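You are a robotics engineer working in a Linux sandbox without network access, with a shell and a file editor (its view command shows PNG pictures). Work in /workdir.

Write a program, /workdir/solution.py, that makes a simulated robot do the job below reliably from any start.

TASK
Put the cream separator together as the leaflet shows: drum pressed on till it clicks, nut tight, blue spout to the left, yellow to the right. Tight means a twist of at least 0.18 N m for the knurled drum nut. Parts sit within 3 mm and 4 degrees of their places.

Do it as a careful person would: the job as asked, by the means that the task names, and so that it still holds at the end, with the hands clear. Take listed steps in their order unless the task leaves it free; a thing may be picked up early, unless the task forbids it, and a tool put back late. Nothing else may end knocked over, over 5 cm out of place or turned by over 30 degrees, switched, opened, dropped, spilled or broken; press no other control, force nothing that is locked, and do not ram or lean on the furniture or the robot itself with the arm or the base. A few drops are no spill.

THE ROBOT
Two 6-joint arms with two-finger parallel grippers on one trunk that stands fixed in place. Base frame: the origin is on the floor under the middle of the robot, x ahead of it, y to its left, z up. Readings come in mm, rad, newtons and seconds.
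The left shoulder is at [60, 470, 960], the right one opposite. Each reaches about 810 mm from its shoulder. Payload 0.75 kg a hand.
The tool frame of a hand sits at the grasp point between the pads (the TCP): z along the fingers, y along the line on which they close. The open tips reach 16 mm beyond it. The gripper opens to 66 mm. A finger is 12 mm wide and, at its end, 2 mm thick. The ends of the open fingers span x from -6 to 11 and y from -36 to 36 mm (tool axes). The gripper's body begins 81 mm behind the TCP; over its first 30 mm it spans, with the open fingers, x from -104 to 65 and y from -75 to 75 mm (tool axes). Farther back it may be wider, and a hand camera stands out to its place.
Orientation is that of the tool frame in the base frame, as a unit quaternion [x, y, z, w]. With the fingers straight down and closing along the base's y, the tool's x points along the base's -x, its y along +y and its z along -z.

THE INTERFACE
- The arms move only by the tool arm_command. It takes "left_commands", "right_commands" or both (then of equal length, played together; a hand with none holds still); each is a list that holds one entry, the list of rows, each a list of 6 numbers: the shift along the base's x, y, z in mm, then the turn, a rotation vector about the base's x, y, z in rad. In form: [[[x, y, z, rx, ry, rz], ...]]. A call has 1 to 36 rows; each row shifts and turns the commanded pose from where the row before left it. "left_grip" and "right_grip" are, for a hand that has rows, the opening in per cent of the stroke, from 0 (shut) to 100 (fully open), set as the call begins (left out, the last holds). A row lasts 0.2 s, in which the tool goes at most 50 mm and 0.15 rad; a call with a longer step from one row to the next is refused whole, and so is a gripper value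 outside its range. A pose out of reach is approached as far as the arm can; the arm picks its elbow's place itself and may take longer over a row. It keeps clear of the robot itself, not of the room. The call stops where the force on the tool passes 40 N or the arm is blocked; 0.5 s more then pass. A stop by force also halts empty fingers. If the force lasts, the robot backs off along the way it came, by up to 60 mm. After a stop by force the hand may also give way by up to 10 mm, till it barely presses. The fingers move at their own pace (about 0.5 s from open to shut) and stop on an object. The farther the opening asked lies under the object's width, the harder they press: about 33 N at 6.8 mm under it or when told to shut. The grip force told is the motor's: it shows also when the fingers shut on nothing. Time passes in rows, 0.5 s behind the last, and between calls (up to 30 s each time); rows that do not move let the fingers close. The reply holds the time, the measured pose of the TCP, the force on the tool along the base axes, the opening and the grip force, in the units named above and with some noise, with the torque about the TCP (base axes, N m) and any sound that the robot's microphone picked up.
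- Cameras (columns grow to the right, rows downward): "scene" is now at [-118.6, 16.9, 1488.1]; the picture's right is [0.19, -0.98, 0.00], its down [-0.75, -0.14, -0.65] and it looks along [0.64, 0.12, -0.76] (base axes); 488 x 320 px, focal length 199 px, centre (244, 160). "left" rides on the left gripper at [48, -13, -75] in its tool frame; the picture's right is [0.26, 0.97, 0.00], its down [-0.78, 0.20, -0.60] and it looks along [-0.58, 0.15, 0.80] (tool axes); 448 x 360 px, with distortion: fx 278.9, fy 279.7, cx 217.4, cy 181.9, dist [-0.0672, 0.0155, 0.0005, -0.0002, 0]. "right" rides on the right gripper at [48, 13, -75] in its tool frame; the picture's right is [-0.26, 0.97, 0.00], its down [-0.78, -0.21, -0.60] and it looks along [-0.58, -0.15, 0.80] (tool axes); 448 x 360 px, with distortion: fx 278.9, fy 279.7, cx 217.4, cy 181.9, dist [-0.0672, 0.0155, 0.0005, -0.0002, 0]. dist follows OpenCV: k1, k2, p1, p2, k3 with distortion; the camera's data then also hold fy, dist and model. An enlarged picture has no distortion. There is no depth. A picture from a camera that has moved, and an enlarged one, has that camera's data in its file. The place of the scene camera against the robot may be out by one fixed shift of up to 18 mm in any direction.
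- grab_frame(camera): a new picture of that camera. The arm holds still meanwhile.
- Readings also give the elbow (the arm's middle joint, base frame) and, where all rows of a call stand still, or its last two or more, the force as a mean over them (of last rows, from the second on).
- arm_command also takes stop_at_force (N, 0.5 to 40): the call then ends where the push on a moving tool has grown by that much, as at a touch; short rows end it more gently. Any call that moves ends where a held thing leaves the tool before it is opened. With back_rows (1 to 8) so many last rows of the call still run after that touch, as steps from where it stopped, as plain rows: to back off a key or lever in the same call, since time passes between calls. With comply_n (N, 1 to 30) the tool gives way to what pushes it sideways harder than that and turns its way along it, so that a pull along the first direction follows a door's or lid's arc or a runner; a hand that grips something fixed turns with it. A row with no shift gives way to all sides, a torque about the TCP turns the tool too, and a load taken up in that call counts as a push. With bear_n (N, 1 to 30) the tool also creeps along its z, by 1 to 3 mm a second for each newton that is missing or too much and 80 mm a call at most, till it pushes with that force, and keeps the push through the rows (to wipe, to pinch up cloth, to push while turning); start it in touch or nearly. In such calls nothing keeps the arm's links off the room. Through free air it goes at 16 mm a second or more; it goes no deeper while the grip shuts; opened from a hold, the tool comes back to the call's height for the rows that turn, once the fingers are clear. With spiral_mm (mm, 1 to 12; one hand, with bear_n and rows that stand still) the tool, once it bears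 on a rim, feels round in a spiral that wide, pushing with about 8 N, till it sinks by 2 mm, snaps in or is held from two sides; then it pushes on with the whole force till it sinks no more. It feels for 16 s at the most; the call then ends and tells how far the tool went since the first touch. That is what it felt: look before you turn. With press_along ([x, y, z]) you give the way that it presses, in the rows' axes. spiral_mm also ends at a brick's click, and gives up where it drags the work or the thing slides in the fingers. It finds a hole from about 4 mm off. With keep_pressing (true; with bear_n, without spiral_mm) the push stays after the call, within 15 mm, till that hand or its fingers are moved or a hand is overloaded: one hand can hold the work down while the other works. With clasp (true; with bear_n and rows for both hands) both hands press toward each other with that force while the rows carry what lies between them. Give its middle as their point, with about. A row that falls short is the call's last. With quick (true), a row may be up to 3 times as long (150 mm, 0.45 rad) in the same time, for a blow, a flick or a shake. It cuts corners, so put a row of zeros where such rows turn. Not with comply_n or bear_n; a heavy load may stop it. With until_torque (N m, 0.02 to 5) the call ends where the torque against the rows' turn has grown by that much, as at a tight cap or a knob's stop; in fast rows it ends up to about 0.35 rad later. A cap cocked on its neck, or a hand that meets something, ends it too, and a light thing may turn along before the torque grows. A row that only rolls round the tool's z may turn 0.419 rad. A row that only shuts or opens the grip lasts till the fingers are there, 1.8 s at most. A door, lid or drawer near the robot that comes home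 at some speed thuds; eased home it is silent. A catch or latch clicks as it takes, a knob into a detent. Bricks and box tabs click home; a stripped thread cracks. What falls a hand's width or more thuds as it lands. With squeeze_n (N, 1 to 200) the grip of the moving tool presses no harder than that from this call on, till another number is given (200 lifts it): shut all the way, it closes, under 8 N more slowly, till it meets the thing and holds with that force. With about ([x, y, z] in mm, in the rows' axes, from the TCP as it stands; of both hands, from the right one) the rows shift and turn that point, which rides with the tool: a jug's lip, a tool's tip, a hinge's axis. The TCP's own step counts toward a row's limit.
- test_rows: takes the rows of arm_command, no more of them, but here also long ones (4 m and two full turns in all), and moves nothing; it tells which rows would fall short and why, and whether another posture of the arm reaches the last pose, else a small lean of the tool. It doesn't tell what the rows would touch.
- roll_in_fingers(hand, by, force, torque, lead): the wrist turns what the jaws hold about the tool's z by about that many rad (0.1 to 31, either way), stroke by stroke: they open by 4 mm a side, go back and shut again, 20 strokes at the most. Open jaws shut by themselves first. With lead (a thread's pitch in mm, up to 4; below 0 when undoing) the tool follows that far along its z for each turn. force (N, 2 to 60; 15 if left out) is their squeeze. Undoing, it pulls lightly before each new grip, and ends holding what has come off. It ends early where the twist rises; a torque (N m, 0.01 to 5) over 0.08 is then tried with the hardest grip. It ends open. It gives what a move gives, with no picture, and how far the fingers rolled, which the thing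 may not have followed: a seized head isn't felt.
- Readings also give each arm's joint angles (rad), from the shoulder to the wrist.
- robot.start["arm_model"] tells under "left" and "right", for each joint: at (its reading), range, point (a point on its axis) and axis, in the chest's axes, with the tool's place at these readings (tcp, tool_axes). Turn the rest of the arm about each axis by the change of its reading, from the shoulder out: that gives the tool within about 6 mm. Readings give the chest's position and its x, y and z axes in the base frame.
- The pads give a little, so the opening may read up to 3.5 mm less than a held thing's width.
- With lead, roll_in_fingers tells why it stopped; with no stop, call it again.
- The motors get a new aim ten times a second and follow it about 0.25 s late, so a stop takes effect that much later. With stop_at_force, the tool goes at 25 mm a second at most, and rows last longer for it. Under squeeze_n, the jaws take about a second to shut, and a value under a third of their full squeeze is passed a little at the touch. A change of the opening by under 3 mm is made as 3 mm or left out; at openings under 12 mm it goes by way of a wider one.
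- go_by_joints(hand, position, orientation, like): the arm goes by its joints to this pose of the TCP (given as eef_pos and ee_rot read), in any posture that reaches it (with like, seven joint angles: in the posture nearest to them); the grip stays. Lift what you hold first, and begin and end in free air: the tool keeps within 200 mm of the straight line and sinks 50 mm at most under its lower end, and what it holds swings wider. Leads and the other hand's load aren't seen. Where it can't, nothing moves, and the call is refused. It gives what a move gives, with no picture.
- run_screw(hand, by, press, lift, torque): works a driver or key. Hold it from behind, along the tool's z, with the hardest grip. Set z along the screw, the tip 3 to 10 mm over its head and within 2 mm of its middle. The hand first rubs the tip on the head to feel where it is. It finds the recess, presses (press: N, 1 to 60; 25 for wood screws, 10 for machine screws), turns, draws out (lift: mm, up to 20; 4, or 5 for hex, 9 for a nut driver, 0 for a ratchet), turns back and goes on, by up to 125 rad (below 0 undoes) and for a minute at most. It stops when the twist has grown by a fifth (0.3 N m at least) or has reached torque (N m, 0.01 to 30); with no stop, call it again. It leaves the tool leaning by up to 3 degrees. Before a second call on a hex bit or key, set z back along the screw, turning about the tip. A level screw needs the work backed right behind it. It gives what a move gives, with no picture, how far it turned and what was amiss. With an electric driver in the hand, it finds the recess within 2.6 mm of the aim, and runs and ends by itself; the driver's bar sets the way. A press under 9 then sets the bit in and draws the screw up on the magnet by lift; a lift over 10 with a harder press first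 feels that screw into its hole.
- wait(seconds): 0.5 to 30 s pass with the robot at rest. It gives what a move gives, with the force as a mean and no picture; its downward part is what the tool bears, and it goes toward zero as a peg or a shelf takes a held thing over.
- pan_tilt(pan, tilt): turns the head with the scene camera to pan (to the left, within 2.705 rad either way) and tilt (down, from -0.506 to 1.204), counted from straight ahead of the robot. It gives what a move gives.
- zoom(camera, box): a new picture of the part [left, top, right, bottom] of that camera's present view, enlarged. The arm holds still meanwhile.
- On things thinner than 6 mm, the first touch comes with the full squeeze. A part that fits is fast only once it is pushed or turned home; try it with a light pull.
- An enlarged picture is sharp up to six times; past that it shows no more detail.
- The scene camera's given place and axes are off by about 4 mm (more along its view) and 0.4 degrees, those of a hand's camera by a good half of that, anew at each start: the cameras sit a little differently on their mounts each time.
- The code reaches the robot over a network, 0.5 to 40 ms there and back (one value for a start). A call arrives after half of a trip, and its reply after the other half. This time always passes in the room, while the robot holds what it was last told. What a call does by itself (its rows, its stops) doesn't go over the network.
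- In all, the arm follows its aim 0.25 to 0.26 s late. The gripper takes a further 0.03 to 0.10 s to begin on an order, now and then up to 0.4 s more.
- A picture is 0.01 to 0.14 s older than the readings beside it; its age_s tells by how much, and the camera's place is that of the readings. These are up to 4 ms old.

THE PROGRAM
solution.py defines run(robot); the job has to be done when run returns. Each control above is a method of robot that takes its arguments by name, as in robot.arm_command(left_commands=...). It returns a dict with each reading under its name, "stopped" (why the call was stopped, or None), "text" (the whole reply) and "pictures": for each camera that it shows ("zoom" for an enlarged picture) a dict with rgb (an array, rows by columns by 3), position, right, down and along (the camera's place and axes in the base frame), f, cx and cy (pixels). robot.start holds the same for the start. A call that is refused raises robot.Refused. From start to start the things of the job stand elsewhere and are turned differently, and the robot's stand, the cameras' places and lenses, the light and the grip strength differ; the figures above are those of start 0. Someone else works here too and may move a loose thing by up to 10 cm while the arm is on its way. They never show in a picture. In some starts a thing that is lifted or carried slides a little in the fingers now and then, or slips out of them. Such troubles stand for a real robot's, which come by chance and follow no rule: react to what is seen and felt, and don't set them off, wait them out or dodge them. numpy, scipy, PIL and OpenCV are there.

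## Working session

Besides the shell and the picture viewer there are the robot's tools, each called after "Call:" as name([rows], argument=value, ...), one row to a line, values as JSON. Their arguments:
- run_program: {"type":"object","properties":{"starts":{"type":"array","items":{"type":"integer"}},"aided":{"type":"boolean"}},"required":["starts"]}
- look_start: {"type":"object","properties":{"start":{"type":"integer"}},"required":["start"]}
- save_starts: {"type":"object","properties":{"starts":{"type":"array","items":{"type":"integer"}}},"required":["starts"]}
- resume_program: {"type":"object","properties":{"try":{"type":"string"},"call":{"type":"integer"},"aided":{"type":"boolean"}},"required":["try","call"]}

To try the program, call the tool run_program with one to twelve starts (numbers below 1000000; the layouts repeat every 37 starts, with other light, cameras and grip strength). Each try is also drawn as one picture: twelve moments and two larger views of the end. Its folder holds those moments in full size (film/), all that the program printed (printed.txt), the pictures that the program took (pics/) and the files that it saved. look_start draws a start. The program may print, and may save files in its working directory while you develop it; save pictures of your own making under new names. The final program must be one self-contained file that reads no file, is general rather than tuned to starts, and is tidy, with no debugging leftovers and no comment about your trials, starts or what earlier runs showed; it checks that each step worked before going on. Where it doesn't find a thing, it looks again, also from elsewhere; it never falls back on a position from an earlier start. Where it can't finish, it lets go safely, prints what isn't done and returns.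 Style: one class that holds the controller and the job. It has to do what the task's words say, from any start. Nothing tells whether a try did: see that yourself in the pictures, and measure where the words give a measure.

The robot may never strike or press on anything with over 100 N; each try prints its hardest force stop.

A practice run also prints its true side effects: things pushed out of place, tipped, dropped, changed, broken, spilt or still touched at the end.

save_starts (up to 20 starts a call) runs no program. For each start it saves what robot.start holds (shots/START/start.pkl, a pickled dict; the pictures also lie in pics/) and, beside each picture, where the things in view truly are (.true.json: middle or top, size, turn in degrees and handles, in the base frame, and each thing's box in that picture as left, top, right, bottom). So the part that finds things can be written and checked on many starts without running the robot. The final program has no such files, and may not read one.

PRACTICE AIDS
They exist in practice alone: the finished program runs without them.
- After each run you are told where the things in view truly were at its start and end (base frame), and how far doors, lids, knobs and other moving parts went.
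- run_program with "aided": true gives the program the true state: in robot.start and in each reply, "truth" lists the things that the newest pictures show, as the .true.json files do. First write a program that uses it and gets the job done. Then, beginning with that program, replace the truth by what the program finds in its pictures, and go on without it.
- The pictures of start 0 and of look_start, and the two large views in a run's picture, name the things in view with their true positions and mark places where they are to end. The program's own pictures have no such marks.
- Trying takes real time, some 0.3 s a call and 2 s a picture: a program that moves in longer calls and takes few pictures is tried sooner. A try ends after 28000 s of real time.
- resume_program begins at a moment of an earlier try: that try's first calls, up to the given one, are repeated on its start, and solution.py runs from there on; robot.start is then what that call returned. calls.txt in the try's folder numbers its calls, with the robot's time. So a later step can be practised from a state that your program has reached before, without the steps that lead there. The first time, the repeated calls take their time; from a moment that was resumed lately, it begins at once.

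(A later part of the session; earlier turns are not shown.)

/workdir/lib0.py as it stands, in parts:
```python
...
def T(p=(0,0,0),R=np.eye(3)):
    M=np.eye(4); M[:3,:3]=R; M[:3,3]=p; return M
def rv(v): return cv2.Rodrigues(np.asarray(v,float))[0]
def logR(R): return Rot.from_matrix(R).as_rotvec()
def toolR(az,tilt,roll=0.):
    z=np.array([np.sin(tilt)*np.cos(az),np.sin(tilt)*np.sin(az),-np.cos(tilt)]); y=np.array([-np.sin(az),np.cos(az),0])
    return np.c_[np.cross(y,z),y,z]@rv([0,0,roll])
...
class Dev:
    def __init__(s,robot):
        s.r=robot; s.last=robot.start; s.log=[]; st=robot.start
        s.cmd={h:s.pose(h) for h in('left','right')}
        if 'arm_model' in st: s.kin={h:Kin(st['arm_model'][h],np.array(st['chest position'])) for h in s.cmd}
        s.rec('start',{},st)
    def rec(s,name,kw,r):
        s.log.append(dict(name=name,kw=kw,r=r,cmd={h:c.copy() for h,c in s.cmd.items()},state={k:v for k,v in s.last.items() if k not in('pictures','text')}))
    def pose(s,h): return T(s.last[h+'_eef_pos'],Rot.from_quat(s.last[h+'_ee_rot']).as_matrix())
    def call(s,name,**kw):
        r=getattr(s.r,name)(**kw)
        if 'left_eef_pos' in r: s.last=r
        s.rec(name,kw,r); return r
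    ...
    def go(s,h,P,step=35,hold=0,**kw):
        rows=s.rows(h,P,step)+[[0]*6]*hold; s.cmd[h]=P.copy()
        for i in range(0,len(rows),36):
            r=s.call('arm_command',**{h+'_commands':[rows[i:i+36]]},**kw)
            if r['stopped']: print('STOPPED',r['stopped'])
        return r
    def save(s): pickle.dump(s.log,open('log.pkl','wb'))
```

View /workdir/v/a.png

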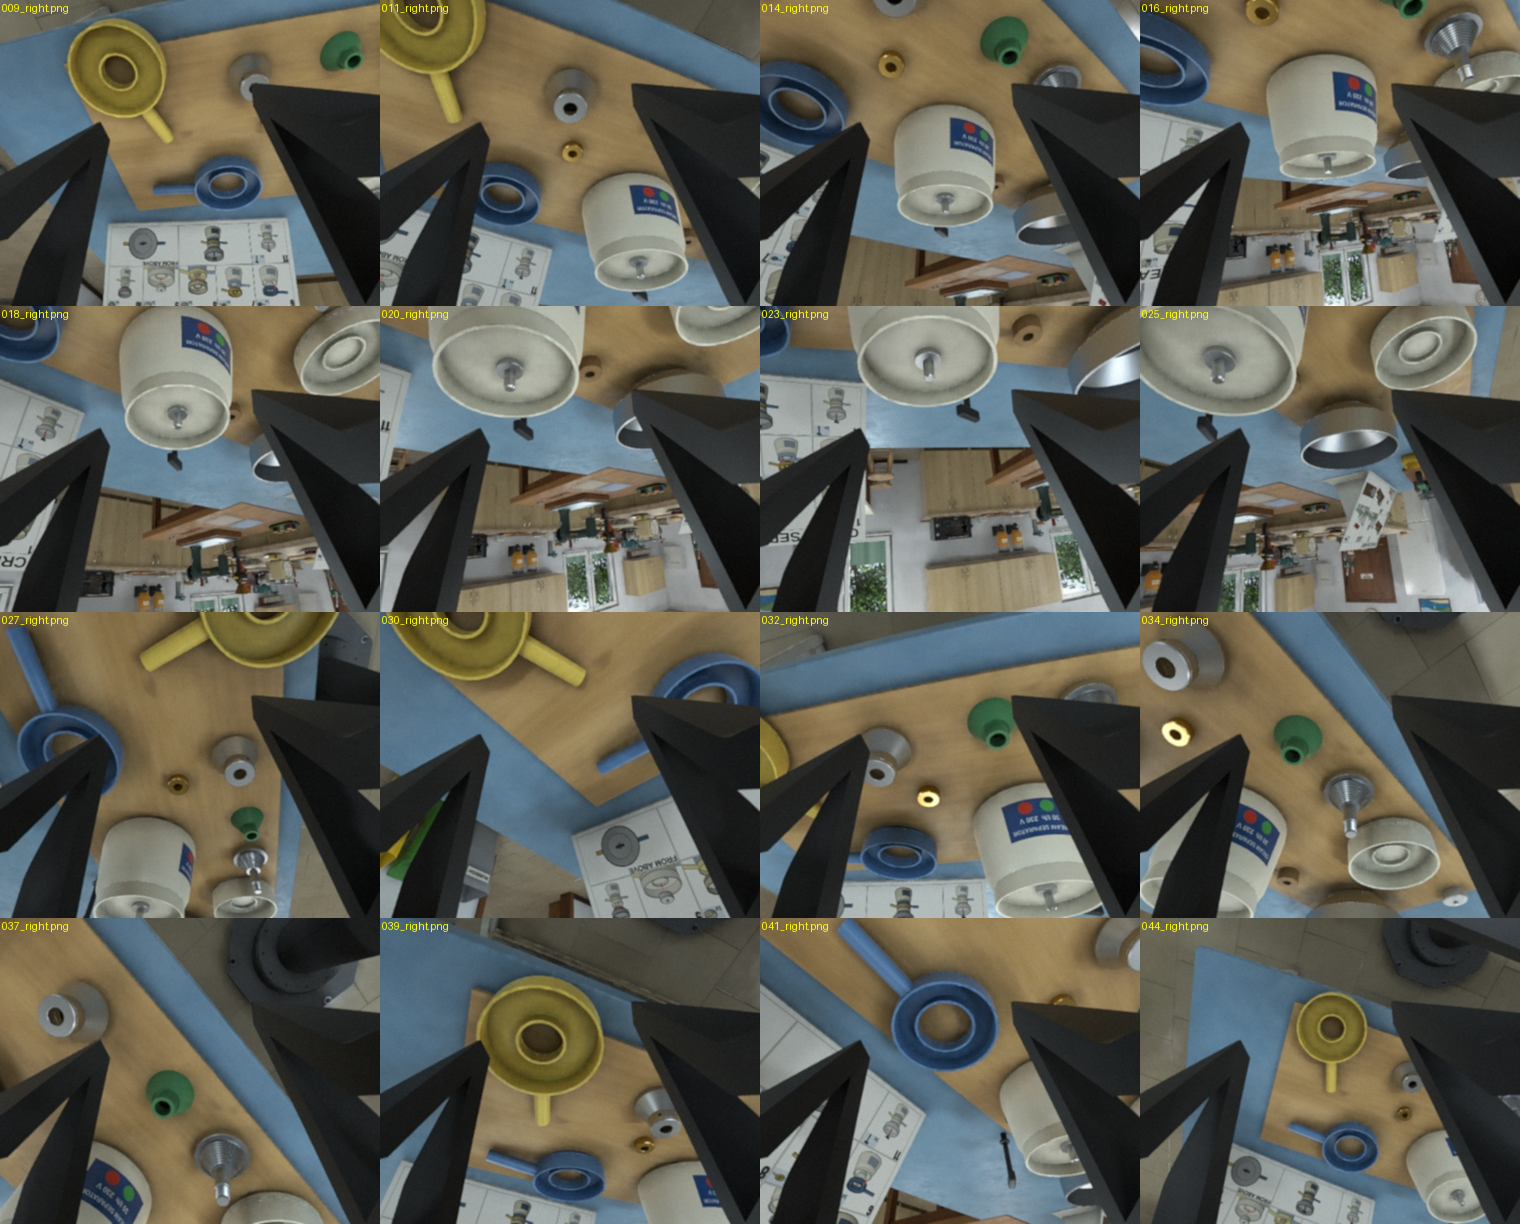

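```bash
cd /workdir; cat >> lib0.py <<'E'
CAMP={'left':np.array([48,-13,-75.]),'right':np.array([48,13,-75.])}
CAMA={'left':np.array([-.58,.15,.8]),'right':np.array([-.58,-.15,.8])}
def view_pose(h,P,az,el,D):
    R=toolR(az,np.pi/2-el-np.radians(36)); a=R@CAMA[h]; a/=np.linalg.norm(a)
    return T(np.array(P)-D*a-R@CAMP[h],R)
E
cat > solution.py <<'E'
import sys; sys.path.insert(0,'/workdir')
from lib0 import *
def run(robot):
    d=Dev(robot); rad=np.radians
    tr={t['name']:t for t in robot.start['truth']}
    d.go('left',T([250,450,1100],toolR(0,0))); d.go('right',T([250,-450,1100],toolR(0,0)))
    plan={'right':[('cream spout',[(20,25,220),(20,60,220)]),('skim milk spout',[(0,25,260),(40,60,230)]),('knurled drum nut',[(60,30,190),(30,60,170)]),('drum cover',[(20,15,170),(20,60,170)]),('dividing cone',[(10,15,170),(30,60,170)]),('separator drum',[(10,10,170),(30,60,190)]),('separator motor',[(45,10,260),(45,55,260)])],
          'left':[('milk float',[(0,20,170),(0,60,170)]),('float chamber',[(-10,20,200),(-30,60,220)]),('separator bowl',[(-10,10,280),(-20,60,300)]),('milk stopper',[(-25,30,300),(-35,50,250)]),('separator motor',[(-45,15,260),(-45,55,260)])]}
    for h,L in plan.items():
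        sg=1 if h=='left' else -1
        for n,vs in L:
            for az,el,D in vs:
                P=view_pose(h,tr[n]['centre'],rad(az),rad(el),D)
                up=P.copy(); up[2,3]=max(P[2,3],950); cur=d.cmd[h].copy(); cur[2,3]=max(cur[2,3],950)
                d.go(h,cur); d.go(h,up); r=d.go(h,P,hold=1)
                print(n,P[:3,3].round(),r[h+'_eef_pos'])
                d.call('grab_frame',camera=h)
                w=min(max(tr[n]['size'][0],tr[n]['size'][2])/D*279*.6+18,170)
                d.call('zoom',camera=h,box=[int(217-w*1.24),int(182-w),int(217+w*1.24),int(182+w)]); d.log[-1]['part']=n; d.log[-1]['hand']=h
        cur=d.cmd[h].copy(); cur[2,3]=1000; d.go(h,cur)
        d.go(h,T([250,sg*450,1100],toolR(0,0)))
    d.save()
E
```

```text
(no output)
```

Call:
run_program(starts=[0], aided=true)

```text
start 0: the program ran to its end; ended at 121 s after 126 calls; force stops 0; side effects: none; picture: runs/007_start0/film.png
truly, at the start (base frame, mm): dividing cone middle [400.0, -12.0, 775.0], turned -90.0 degrees; drum cover middle [411.0, -130.0, 780.0], turned 51.0 degrees; skim milk spout middle [605.0, -215.0, 774.0], turned 0.0 degrees; cream spout middle [401.0, -286.0, 774.0], turned 107.0 degrees; float chamber middle [420.0, 197.0, 779.0], turned -90.0 degrees; milk float middle [408.0, 403.0, 769.0], turned 18.0 degrees; separator bowl middle [580.0, 323.0, 800.0], turned -90.0 degrees; milk stopper middle [695.0, 107.0, 802.0], turned -122.0 degrees; separator drum middle [400.0, 75.0, 792.0], turned -90.0 degrees; knurled drum nut middle [490.0, -100.0, 764.0], turned -90.0 degrees; separator motor middle [565.0, 25.0, 820.0], turned -90.0 degrees; dairy board middle [515.0, 25.0, 764.0], turned -90.0 degrees
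truly, at the end (base frame, mm): dividing cone middle [400.0, -12.0, 775.0], turned -90.0 degrees; drum cover middle [412.0, -130.0, 780.0], turned 51.0 degrees; skim milk spout middle [605.0, -215.0, 774.0], turned 0.0 degrees; cream spout middle [401.0, -286.0, 774.0], turned 107.0 degrees; float chamber middle [420.0, 197.0, 779.0], turned -90.0 degrees; milk float middle [408.0, 403.0, 769.0], turned 18.0 degrees; separator bowl middle [580.0, 323.0, 800.0], turned -90.0 degrees; milk stopper middle [695.0, 107.0, 802.0], turned -122.0 degrees; separator drum middle [400.0, 75.0, 792.0], turned -90.0 degrees; knurled drum nut middle [490.0, -100.0, 764.0], turned -90.0 degrees
cream spout [ 283. -308.  824.] [281.7, -307.3, 830.3]
cream spout [ 330. -291.  883.] [328.1, -290.8, 888.5]
skim milk spout [ 450. -189.  841.] [449.6, -190.8, 845.2]
skim milk spout [ 535. -246.  891.] [532.3, -244.2, 898.0]
knurled drum nut [ 432. -169.  809.] [428.6, -168.0, 813.8]
knurled drum nut [ 446. -111.  830.] [443.0, -111.8, 834.6]
drum cover [ 334. -145.  796.] [331.6, -146.0, 801.2]
drum cover [ 365. -133.  846.] [359.8, -134.1, 852.6]
dividing cone [321. -13. 791.] [318.1, -15.6, 793.5]
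dividing cone [356. -23. 841.] [352.6, -21.6, 843.8]
separator drum [320.  74. 801.] [318.7, 72.6, 803.6]
separator drum [346.  62. 875.] [331.2, 60.4, 858.7]
separator motor [429. -74. 844.] [414.7, -69.6, 845.9]
separator motor [476. -28. 955.] [418.7, -67.5, 944.0]
milk float [332. 390. 791.] [330.0, 392.7, 797.3]
milk float [364. 390. 835.] [363.6, 390.5, 839.9]
float chamber [315. 198. 811.] [312.2, 200.6, 816.9]
float chamber [351. 214. 888.] [351.7, 214.3, 894.4]
separator bowl [392. 327. 828.] [390.1, 328.0, 829.7]
separator bowl [467. 330. 977.] [463.6, 330.1, 973.8]
milk stopper [516. 155. 902.] [513.6, 159.4, 902.1]
milk stopper [594. 147. 920.] [571.7, 150.2, 899.2]
separator motor [431. 122. 859.] [411.8, 126.5, 870.1]
separator motor [476.  78. 955.] [455.6, 82.8, 958.7]
```

```bash
cd /workdir; R=$(ls -d runs/* | tail -1); python3 - <<E
from PIL import Image
import glob
fs=sorted(glob.glob('$R/pics/*zoom.png'))
for j in range(2):
    M=Image.new('RGB',(448*4,360*3))
    for k,f in enumerate(fs[12*j:12*j+12]): M.paste(Image.open(f).rotate(180),((k%4)*448,(k//4)*360))
    M.save('v/%s.png'%'ab'[j])
E
```

```text
(no output)
```

View /workdir/v/a.png

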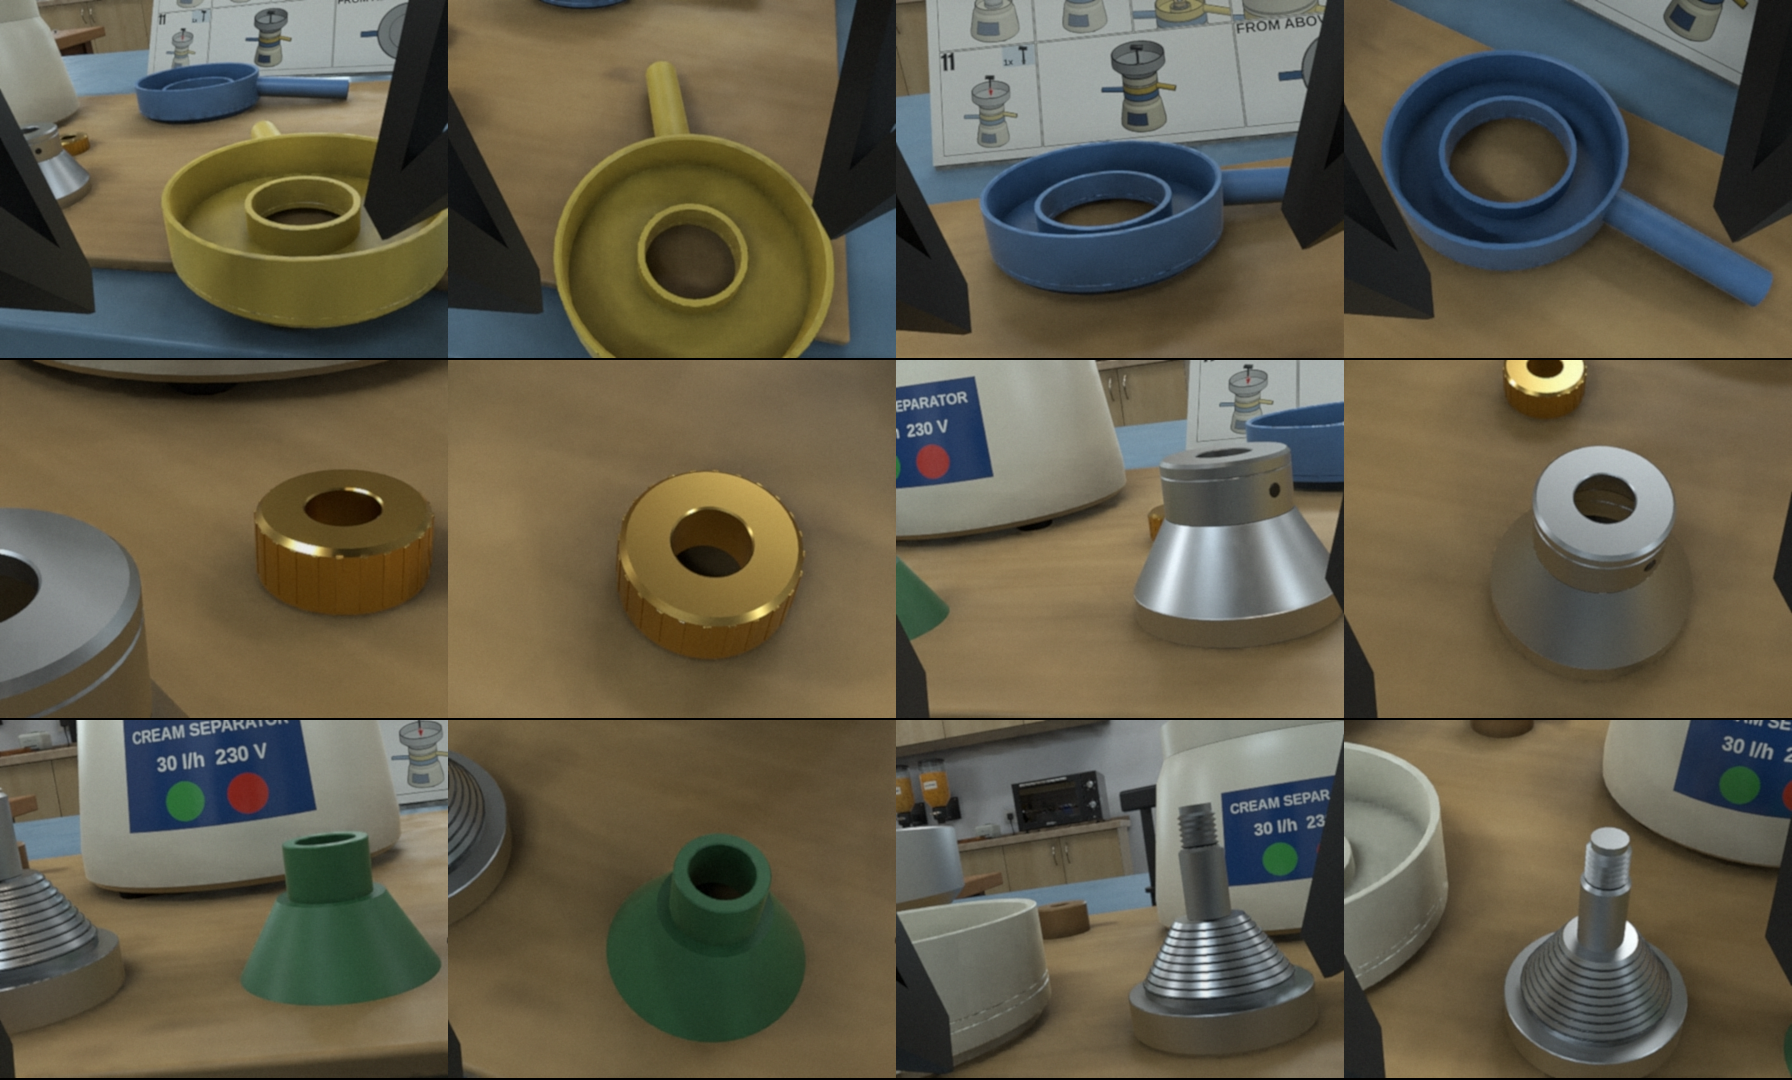

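View /workdir/v/b.png

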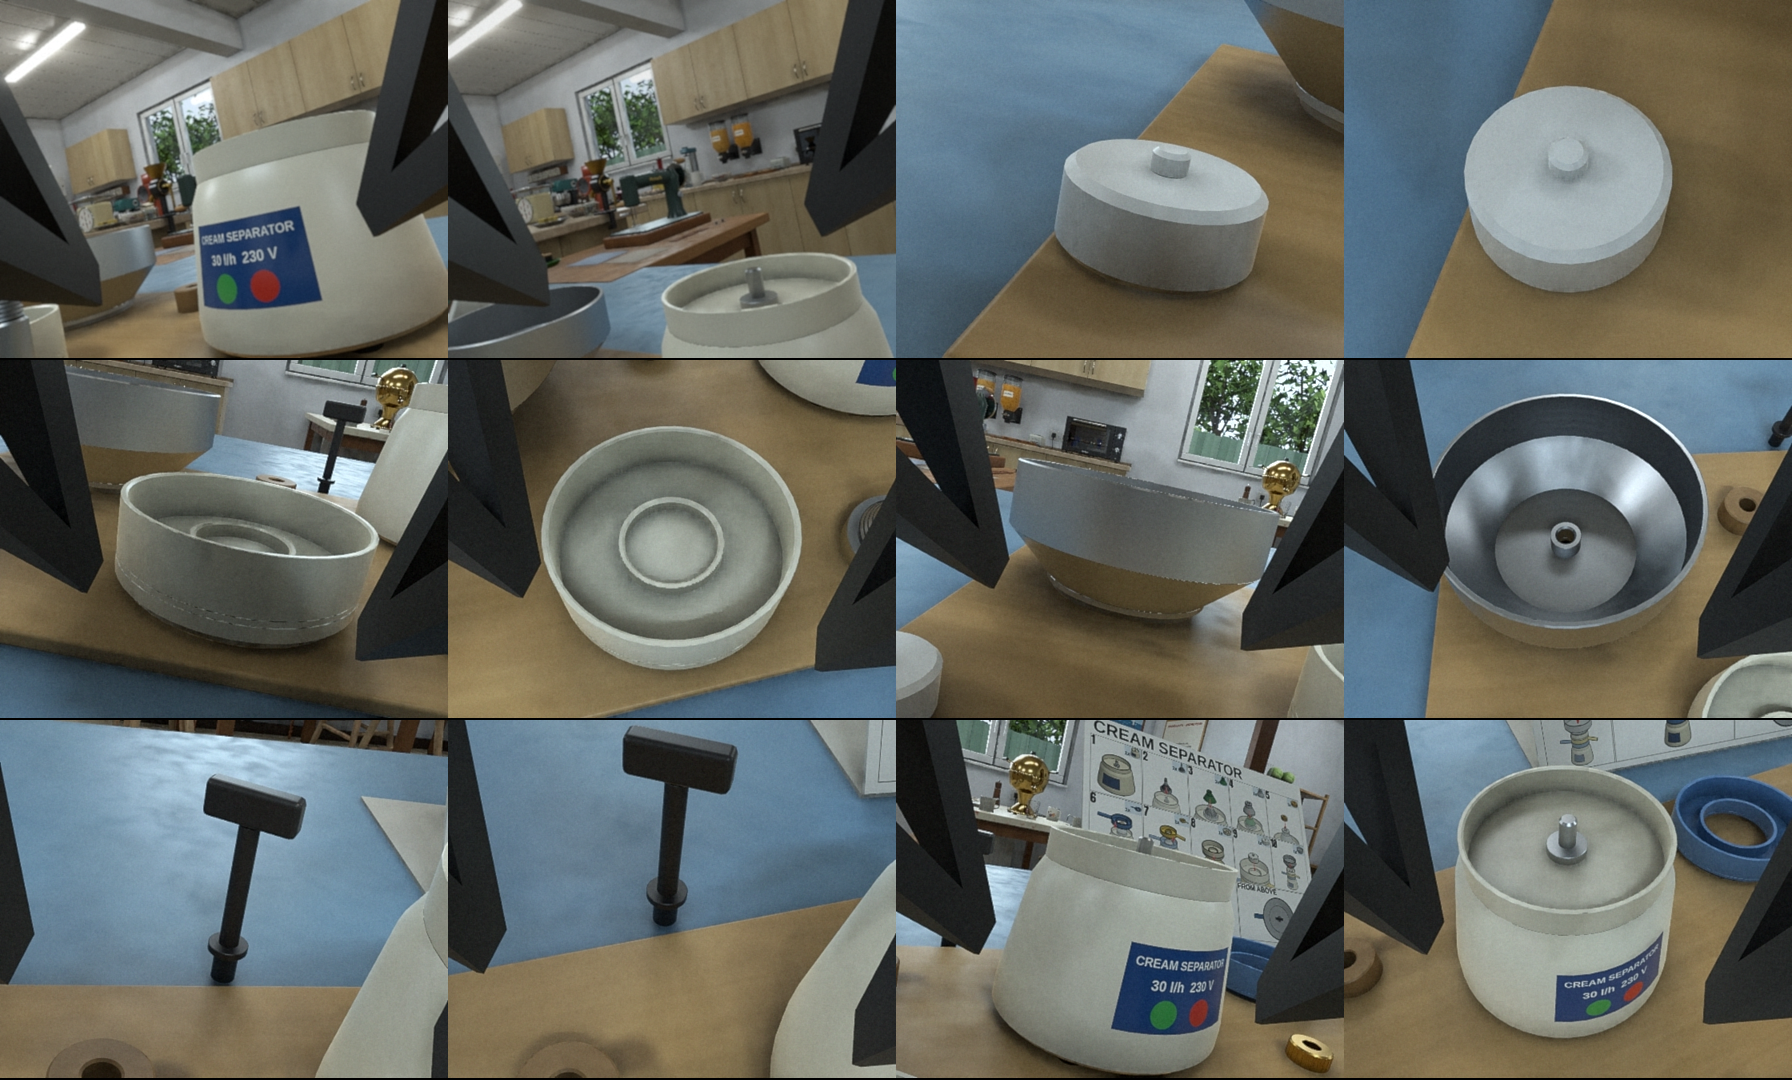

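```bash
cd /workdir; cat > trk.py <<'E'
import numpy as np, cv2
from scipy.ndimage import map_coordinates
from lib0 import T, rv, logR, Rot
def inv(M): return T(-M[:3,:3].T@M[:3,3],M[:3,:3].T)
def app(M,p): return p@M[:3,:3].T+M[:3,3]
class Pic:
    def __init__(s,p):
        s.rgb=p['rgb']; R=Rot.from_matrix(np.c_[p['right'],p['down'],p['along']]).as_matrix(); s.given=T(p['position'],R)
        s.f=np.array([p['f'],p.get('fy',p['f'])]); s.c=np.array([p['cx'],p['cy']])-.5; s.k=p['dist'][:2] if 'dist' in p else (0,0)
        s.h,s.w=s.rgb.shape[:2]
        im=np.sqrt(s.rgb.astype(np.float32)/255+.02)
        y=im.mean(2,keepdims=True); im=y+2*(im-y)
        s.im=cv2.GaussianBlur(im,(0,0),.8); s._F={}
    def proj(s,X):
        x=X[...,:2]/np.maximum(X[...,2:],1); r2=np.minimum((x**2).sum(-1,keepdims=True),2)
        return x*(1+s.k[0]*r2+s.k[1]*r2*r2)*s.f+s.c
    def field(s,sig):
        if 0 not in s._F:
            im=cv2.GaussianBlur(s.im,(0,0),.6)
            gx=cv2.Sobel(im,cv2.CV_32F,1,0)/8; gy=cv2.Sobel(im,cv2.CV_32F,0,1)/8
            a=(gx*gx-gy*gy).sum(2); b=2*(gx*gy).sum(2); m=np.hypot(a,b); th=.5*np.arctan2(b,a)
            X,Y=np.meshgrid(np.arange(s.w,dtype=np.float32),np.arange(s.h,dtype=np.float32))
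            keep=np.ones_like(m,bool)
            for sg in(1,-1): keep&=m>=cv2.remap(m,X+sg*np.cos(th),Y+sg*np.sin(th),cv2.INTER_LINEAR)
            s.noise=np.sqrt(np.median(m)); e=(4*s.noise)**2
            s._F[0]=np.dstack([a,b])*(keep/(m+e+1e-9))[...,None].astype(np.float32)
        if sig not in s._F: s._F[sig]=cv2.GaussianBlur(s._F[0],(0,0),sig)*sig*2.5
        return s._F[sig]
def contour(prof,C,step):
    """samples (segment, fraction, angle, is_circle) of a lathe profile seen from C"""
    out=[]; rho=np.hypot(C[0],C[1]); phi=np.arctan2(C[1],C[0])
    for i,(r,z,e) in enumerate(prof):
        if e and r>0:
            n=int(np.clip(2*np.pi*r/step,10,90)); t=phi+(np.arange(n)+.5)*2*np.pi/n
            out.append(np.c_[np.full(n,i),np.zeros(n),t,np.ones(n)])
        if i+1<len(prof):
            dr,dz=prof[i+1][0]-r,prof[i+1][1]-z
            if dz>2:
                c=(r+dr/dz*(C[2]-z))/rho
                if abs(c)<.98:
                    n=int(np.clip(np.hypot(dr,dz)/step,1,20)); f=(np.arange(n)+.5)/n
                    for sg in(1,-1): out.append(np.c_[np.full(n,i),f,np.full(n,phi+sg*np.arccos(c)),np.zeros(n)])
    return np.vstack(out)
def points(prof,S):
    P=np.array(prof,float)[:,:2]; D=np.diff(P,axis=0); D/=np.linalg.norm(D,axis=1)[:,None]+1e-9
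    N=np.c_[D[:,1],-D[:,0]]; Nv=np.r_[N[:1],N[:-1]+N[1:],N[-1:]]; Nv/=np.linalg.norm(Nv,axis=1)[:,None]+1e-9
    i=S[:,0].astype(int); j=np.minimum(i+1,len(P)-1); k=np.minimum(i,len(D)-1); circ=S[:,3:]>0
    rz=P[i]+(P[j]-P[i])*S[:,1:2]; c,sn=np.cos(S[:,2]),np.sin(S[:,2])
    L=lambda v:np.c_[v[:,0]*c,v[:,0]*sn,v[:,1]]
    return L(rz),np.where(circ,np.c_[-sn,c,0*c],L(D[k])),L(np.where(circ,Nv[i],N[k]))
def hidden(prof,X,C):
    P=np.array(prof,float)[:,:2]; r0,z0=P[:-1].T; r1,z1=P[1:].T; dz=z1-z0; dz=np.where(abs(dz)<1e-3,1e-3,dz); k=(r1-r0)/dz
    d=C-X; e=r0+k*(X[:,2:]-z0); g=k*d[:,2:]
    a=(d[:,:2]**2).sum(1)[:,None]-g*g; b=(X[:,:2]*d[:,:2]).sum(1)[:,None]-e*g; c=(X[:,:2]**2).sum(1)[:,None]-e*e
    q=b*b-a*c; ok=q>0; q=np.sqrt(np.maximum(q,0)); hit=np.zeros(len(X),bool)
    for sg in(1,-1):
        t=(-b+sg*q)/(a+1e-12); f=(X[:,2:]+t*d[:,2:]-z0)/dz
        hit|=(ok&(t>0)&(t<1)&(f>=0)&(f<=1)).any(1)
    return hit
def edges(pic,u,n,rng):
    """nearest-edge offsets along normals"""
    o=np.arange(-rng-2,rng+2.01,.5); t=np.c_[-n[:,1],n[:,0]]; acc=0
    for a in(-1.5,0,1.5):
        U=(u[:,None]+a*t[:,None]+o[None,:,None]*n[:,None]).astype(np.float32)
        acc=acc+cv2.remap(pic.im,U[...,0],U[...,1],cv2.INTER_LINEAR,borderMode=cv2.BORDER_REPLICATE)/3
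    g=np.linalg.norm(acc[:,2:]-acc[:,:-2],axis=2); o=o[1:-1]
    pic.field(0); m=g[:,1:-1]; pk=(m>=g[:,:-2])&(m>g[:,2:])&(m>2.5*pic.noise)
    sc=np.where(pk,m/(m+4*pic.noise)*np.exp(-.5*(o[1:-1]/(rng*.7))**2),0); j=sc.argmax(1); I=np.arange(len(u))
    a,b,c=g[I,j],g[I,j+1],g[I,j+2]
    return o[j+1]+.25*(a-c)/(a-2*b+c-1e-9), np.where(sc[I,j]>0,b/(b+4*pic.noise),0)
E
cat > shapes0.py <<'E'
import numpy as np
from lib0 import T,rv
# profile: (r,z,edge) with names for fitted values
D={'motor':([(0,4,0),('r0',4,0),('r1','z1',1),('r2','z2',0),('r3','z3',0),('r4','z4',0),('ro','zs',1),('ro','zt',1),('ri','zt',1),('ri','zf',1),('rf','zf',0),('rf','zg',1),('rs','zg',0),('rs',123,0),('rs2',124,1),(0,124,0)],
   dict(r0=73,r1=76,z1=7,r2=75,z2=30,r3=70,z3=70,r4=63,z4=95,ro=60,zs=102,zt=118,ri=57,zf=102,rf=12,zg=108,rs=5,rs2=4)),
 'drum':([(0,0,0),(29,0,1),(29,'zb',1),('r1','zb',0),('r2','z2',1),('rt','z2',0),('rt','z3',1),('rs','z3',0),('rs',69,1),(0,69,0)],dict(zb=10,r1=24,r2=10,z2=34,rt=7,z3=56,rs=5)),
 'cone':([(24,0,0),(26,0,1),('r1','z1',1),('rn','z1',0),('rn',34,1),('rh',34,1),('rh',18,0),(24,0,0)],dict(r1=12.5,z1=20,rn=10.5,rh=7.7)),
 'cover':([(27,0,0),(29,0,1),(29,'zb',1),('rn','z1',1),('rn','z2',1),('rc',44,1),('rh',44,1),('rh',28,0),(27,0,0)],dict(zb=6,rn=16.5,z1=28,z2=43,rc=15.5,rh=7.5)),
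 'nut':([('rh',0,0),('r',0,1),('r','z1',1),('rc',12,1),('rh',12,1),('rh',0,0)],dict(r=14.2,z1=11,rc=13,rh=6)),
 'blue':([('rh',0,0),('rs',0,1),('rs','zs',0),(60,'zs',1),(60,32,1),('ri',32,1),('ri','zf',0),('rw','zf',0),('rw','zw',1),('rh','zw',1),('rh',0,1)],dict(rh=31,rs=55,zs=6,ri=57,zf=9,rw=34,zw=26)),
 'yellow':([('rh','zh',0),('rs',0,1),('rs','zs',0),(60,'zs',1),(60,32,1),('ri',32,1),('ri','zf',0),('rw','zf',1),('rw','zw',1),('rh','zw',1),('rh','zh',1)],dict(rh=20.5,zh=6,rs=55,zs=6,ri=57,zf=9,rw=23.5,zw=22)),
 'chamber':([(0,0,0),('rs',0,1),('rs','zs',0),(60,'zs',1),(60,42,1),('ri',42,1),('ri','zf',1),('rw','zf',0),('rw','zw',1),('rh','zw',1),('rh','zf',0),(0,'zf',0)],dict(rs=55,zs=6,ri=57,zf=10,rw=26.5,zw=20,rh=23.5)),
 'float':([(0,0,0),('r',0,1),('r','z1',1),('rc','z2',1),('rk','z2',0),('rk',23,1),(0,23,0)],dict(r=21.5,z1=16,rc=19.5,z2=18,rk=4)),
 'bowl':([(0,0,0),('rs',0,1),('rs','zs',0),('r1','zs',1),(92,'z2',1),(92,84,1),('ri',84,1),('ri','z3',1),('rf','zf',1),('rb','zf',0),('rb','zb',1),('rh','zb',1),('rh',10,0),(0,10,0)],dict(rs=55,zs=6,r1=60,z2=44,ri=89,z3=45,rf=57,zf=10,rb=10,zb=28,rh=6.5)),
 'stopper':([(0,0,0),('rt',0,1),('rt','z1',0),(10,'z1',1),(10,'z2',1),('rs','z2',0),('rs',88,0),(0,88,0)],dict(rt=5.5,z1=13,z2=16,rs=5)),
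 'btube':([(0,61,0),('r',61,0),('r',141,1),(0,141,0)],dict(r=10,h=18,dip=0)),
 'ytube':([(0,61,0),('r',61,0),('r',126,1),(0,126,0)],dict(r=10,h=18,dip=0)),
}
NAMES={'separator motor':'motor','separator drum':'drum','dividing cone':'cone','drum cover':'cover','knurled drum nut':'nut','skim milk spout':'blue','cream spout':'yellow','float chamber':'chamber','milk float':'float','separator bowl':'bowl','milk stopper':'stopper'}
def prof(n,par): return [tuple(par[n][v] if isinstance(v,str) else v for v in p) for p in D[n][0]]
def sub(n,par):
    if n.endswith('tube'): return T([0,0,par[n]['h']])@T([0,-60,0],rv([np.pi/2+par[n]['dip']/100,0,0]))@T([0,0,-60])
    return np.eye(4)
def truth_poses(things):
    P={}
    for t in things:
        if t['name'] in NAMES:
            n=NAMES[t['name']]; P[n]=T([*t['centre'][:2],t['foot_top_z'][0]],rv([0,0,np.radians(t['yaw'])]))
    if 'blue' in P: P['btube']=P['blue']
    if 'yellow' in P: P['ytube']=P['yellow']
    return P
E
cat > fit0.py <<'E'
import pickle,json,sys
from trk import *; from shapes0 import *
from PIL import Image
par={n:dict(v[1]) for n,v in D.items()}
things=json.load(open('shots/0/pics/000_scene.true.json'))['things']; PO=truth_poses(things)
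def fingermask(pic,cam):
    if cam=='scene': return np.zeros((pic.h,pic.w),bool)
    dark=cv2.GaussianBlur(pic.rgb.max(2),(0,0),1.5)<52
    return cv2.dilate(cv2.morphologyEx(dark.astype(np.uint8),cv2.MORPH_OPEN,np.ones((9,9))),np.ones((11,11)))>0
def samples(pic,Cm,par,PO,px=5):
    out={}; C=Cm[:3,3]; Ci=inv(Cm)
    for n in PO:
        M=PO[n]@sub(n,par); pr=prof(n,par); Cl=app(inv(M),C); dist=np.linalg.norm(Cl)
        S=contour(pr,Cl,px*dist/pic.f[0]); p,t,nn=points(pr,S); X=app(Ci@M,p); u=pic.proj(X)
        ok=(X[:,2]>30)&(u>3).all(1)&(u[:,0]<pic.w-4)&(u[:,1]<pic.h-4)&(np.abs(X[:,:2]/X[:,2:]).max(1)<1.1)
        ok[ok]&=~pic.mask[u[ok,1].astype(int),u[ok,0].astype(int)]
        W=app(M,p+.4*nn)
        for m in PO:
            if ok.any(): Mi=inv(PO[m]@sub(m,par)); ok[ok]&=~hidden(prof(m,par),app(Mi,W[ok]),app(Mi,C))
        if ok.sum()>5: out[n]=S[ok]
    return out
def geom(pic,Cm,par,PO,SS):
    X=[];U=[];N=[]
    for n,S in SS.items():
        M=inv(Cm)@PO[n]@sub(n,par); p,t,_=points(prof(n,par),S); x=app(M,p); u=pic.proj(x); d=pic.proj(app(M,p+.1*t))-u; d/=np.linalg.norm(d,axis=1)[:,None]
        X.append(x);U.append(u);N.append(np.c_[d[:,1],-d[:,0]])
    return np.vstack(X),np.vstack(U),np.vstack(N)
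def twist(d): return T(d[:3],rv(d[3:]))
def camjac(pic,X,n):
    u=pic.proj(X); G=np.stack([((pic.proj(X+.01*e)-u)*n).sum(1)/.01 for e in np.eye(3)],1)
    return -np.c_[G,np.cross(X,G)]
def align(pic,Cm,par,PO):
    SS=samples(pic,Cm,par,PO); X,u,n=geom(pic,Cm,par,PO,SS); F=pic.field(3.); best=(-1,)
    e=np.c_[n[:,0]**2-n[:,1]**2,2*n[:,0]*n[:,1]].astype(np.float32); R=int(min(pic.f[0]*.13,150)); Fp=cv2.copyMakeBorder(F,R,R,R,R,cv2.BORDER_CONSTANT)
    zc=np.median(X[:,2]); xc=X.mean(0)
    for roll in np.radians(np.arange(-6,6.1,2)):
      for dz in(-.05,-.025,0,.025,.05):
        Dm=T(xc*(1+dz))@twist(np.array([0,0,0,0,0,roll]))@T(-xc); v=np.round(pic.proj(app(Dm,X))).astype(int); K=np.zeros_like(F); ok=(v>=0).all(1)&(v[:,0]<pic.w)&(v[:,1]<pic.h)
        np.add.at(K,(v[ok,1],v[ok,0]),e[ok]); sc=cv2.matchTemplate(Fp,K,cv2.TM_CCORR)/len(X); j=np.unravel_index(sc.argmax(),sc.shape)
        if sc.max()>best[0]: best=(sc.max(),Dm,(np.array(j[::-1])-R)/pic.f)
    _,Dm,s=best; Dm=T([s[0]*zc*.5,s[1]*zc*.5,0],rv([-s[1]*.45,s[0]*.45,0]))@Dm
    return Cm@inv(Dm)
def refine(pic,Cm,par,PO,rngs=(12,10,8,6,4,3,3,2,2)):
    for rng in rngs:
        SS=samples(pic,Cm,par,PO); X,u,n=geom(pic,Cm,par,PO,SS); r,w=edges(pic,u,n,rng); Jm=camjac(pic,X,n); d=np.zeros(6)
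        E=inv(pic.given)@Cm; e=np.r_[E[:3,3],logR(E[:3,:3])]; L=np.diag(1/np.r_[[15.]*3,[.06]*3]**2)*rng**2*4
        for it in range(4):
            ww=w/(1+((r-Jm@d)/(rng*.3))**2); d=np.linalg.solve(Jm.T@(Jm*ww[:,None])+L,Jm.T@(ww*r)-L@e)
        Cm=Cm@twist(d)
    return Cm,np.mean((w>0)&(abs(r)<1))
def draw(pic,Cm,par,PO,sc=1):
    im=cv2.resize(pic.rgb,None,fx=sc,fy=sc,interpolation=cv2.INTER_CUBIC); _,u,_=geom(pic,Cm,par,PO,samples(pic,Cm,par,PO,4))
    for p in (u+.5)*sc-.5: cv2.circle(im,tuple(np.round(p*16).astype(int)),int(8*sc),(255,0,0),-1,cv2.LINE_AA,4)
    return im
def load(run):
    out=[]
    for e in pickle.load(open(f'runs/{run}/log.pkl','rb'))[1:]:
        if e['name'] in('grab_frame','zoom'):
            p=Pic(list(e['r']['pictures'].values())[0]); p.cam=e['kw']['camera']; p.e=e; p.mask=fingermask(p,p.cam); out.append(p)
    return out
def sheet(ims,fn,cols=4):
    h=max(i.shape[0] for i in ims); w=max(i.shape[1] for i in ims); M=np.zeros((h*((len(ims)+cols-1)//cols),w*cols,3),np.uint8)
    for k,i in enumerate(ims): M[(k//cols)*h:(k//cols)*h+i.shape[0],(k%cols)*w:(k%cols)*w+i.shape[1]]=i
    Image.fromarray(M).save(fn)
if __name__=='__main__':
    pics=load('006_start0')[1:]+load('007_start0'); res=[]
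    for k,p in enumerate(pics):
        try:
            if p.e['name']=='zoom' and p.cam!='scene': Cm=p.given@inv(pics[k-1].given)@res[-1]
            else: Cm=align(p,p.given,par,PO)
            Cm,q=refine(p,Cm,par,PO)
        except Exception as ex: Cm,q=p.given,0
        res.append(Cm); p.q=q
        if k<38: print(k,p.cam,p.e['name'],'%.2f'%q,(Cm[:3,3]-p.given[:3,3]).round(1),np.degrees(logR(Cm[:3,:3]@p.given[:3,:3].T)).round(1))
    print([round(p.q,2) for p in pics[38:]])
    pickle.dump(res,open('cams0.pkl','wb'))
    sheet([draw(p,c,par,PO) for p,c in list(zip(pics,res))[0:12]],'v/a.png')
E
time python3 fit0.py
```

```text
0 scene zoom 0.72 [-2.7 -0.6 -6.9] [-0.8 -0.2 -0.3]
1 scene zoom 0.69 [ 1.9 -4.9 -6.3] [-0.5  0.1 -0.2]
2 scene zoom 0.29 [ 0.4 -6.8 -2.4] [-1.5  0.1 -2. ]
3 scene zoom 0.73 [-0.8 -3.8 -8. ] [-0.5 -0.1 -0.3]
4 right grab_frame 0.32 [21.   4.7  3.3] [ 0.4 -4.9  3.1]
5 right grab_frame 0.44 [-2.   4.   1.9] [-2.  -2.8  4.3]
6 right grab_frame 0.59 [-5.2  6.8 -2.3] [-2.5 -4.1  4. ]
7 right grab_frame 0.64 [-8.6  7.3 -2.2] [-2.9 -4.5  4.6]
8 right grab_frame 0.61 [-4.8  8.8 -2.2] [-2.6 -3.9  2.9]
9 right grab_frame 0.58 [-6.5  9.2 -2.6] [-2.6 -4.3  3.2]
10 right grab_frame 0.60 [-4.8 11.4  1.3] [-2.3 -3.1  3. ]
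11 right grab_frame 0.56 [-6.1  6.6 -5.3] [-2.7 -4.7  2.7]
12 right grab_frame 0.49 [-2.5  7.4  1.7] [-3.7 -3.1  4. ]
13 right grab_frame 0.24 [23.3  3.   4.5] [ 0.4 -4.   1.7]
14 right grab_frame 0.53 [-4.8  5.6 -2.6] [-0.8 -3.4  4.3]
15 right grab_frame 0.63 [-3.1  8.1 -3.3] [-1.8 -3.5  4.1]
16 right grab_frame 0.68 [-3.3  8.3 -4.6] [-1.3 -2.7  3.1]
17 right grab_frame 0.32 [22.9  8.2  1. ] [ 1.5 -3.3  1.5]
18 right grab_frame 0.44 [ -1.  -21.9   4.9] [-3.9  0.3 -2.3]
19 right grab_frame 0.30 [12.3  2.3  4.3] [-0.1 -4.4 -0.4]
20 right grab_frame 0.31 [21.7  4.3  3.5] [ 0.5 -4.9  2.6]
21 left grab_frame 0.77 [-2.  -1.4  1. ] [-0.7  0.5  1.6]
22 left grab_frame 0.72 [-2.1  0.7  0.9] [-1.   0.6  1.8]
23 left grab_frame 0.62 [-2.4  1.3  0.8] [-1.2  0.8  1.7]
24 left grab_frame 0.66 [-2.4  1.1  2.8] [-0.9  0.8  2. ]
25 left grab_frame 0.58 [-0.7  1.2  1.3] [-1.2  1.1  1.2]
26 left grab_frame 0.33 [  1.8 -10.6   0.2] [-3.1 -0.  -1.8]
27 left grab_frame 0.46 [-2.3  2.3 -2.3] [-2.3 -0.1  1.7]
28 left grab_frame 0.30 [  1.3 -10.8  -0.8] [-2.2 -1.6 -2.7]
29 left grab_frame 0.66 [-2.1  1.5  0.1] [-1.   0.4  1.7]
30 left grab_frame 0.76 [-0.8  1.6  2.7] [-1.5  0.1  1.7]
31 left grab_frame 0.78 [-0.7  0.3  0.6] [-0.6  0.7  1.8]
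32 left grab_frame 0.55 [-1.5  1.3  0.5] [-0.6  0.9  1.7]
33 left grab_frame 0.74 [0.9 2.7 1.3] [-0.7  1.1  1.4]
34 left grab_frame 0.65 [-1.4 -1.   0.8] [-0.8  0.5  2.1]
35 left grab_frame 0.75 [-1.7 -0.6  1.5] [-0.9  0.5  1.7]
36 left grab_frame 0.77 [-1.3 -2.6  2. ] [-0.5  0.4  1.2]
37 left grab_frame 0.77 [-1.5 -1.3  0.9] [-0.7  0.5  1.6]
[np.float64(0.31), np.float64(0.33), np.float64(0.35), np.float64(0.36), np.float64(0.42), np.float64(0.33), np.float64(0.57), np.float64(0.47), np.float64(0.61), np.float64(0.51), np.float64(0.48), np.float64(0.68), np.float64(0.31), np.float64(0.19), np.float64(0.31), np.float64(0.43), np.float64(0.3), np.float64(0.23), np.float64(0.59), np.float64(0.47), np.float64(0.53), np.float64(0.51), np.float64(0.61), np.float64(0.53), np.float64(0.28), np.float64(0.24), np.float64(0.57), np.float64(0.53), np.float64(0.69), np.float64(0.78), np.float64(0.71), np.float64(0.7), np.float64(0.67), np.float64(0.68), np.float64(0.78), np.float64(0.65), np.float64(0.76), np.float64(0.77), np.float64(0.74), np.float64(0.78), np.float64(0.66), np.float64(0.42), np.float64(0.7), np.float64(0.61), np.float64(0.52), np.float64(0.65), np.float64(0.7), np.float64(0.58)]
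real	0m36.727s
user	0m36.174s
sys	0m0.553s
```

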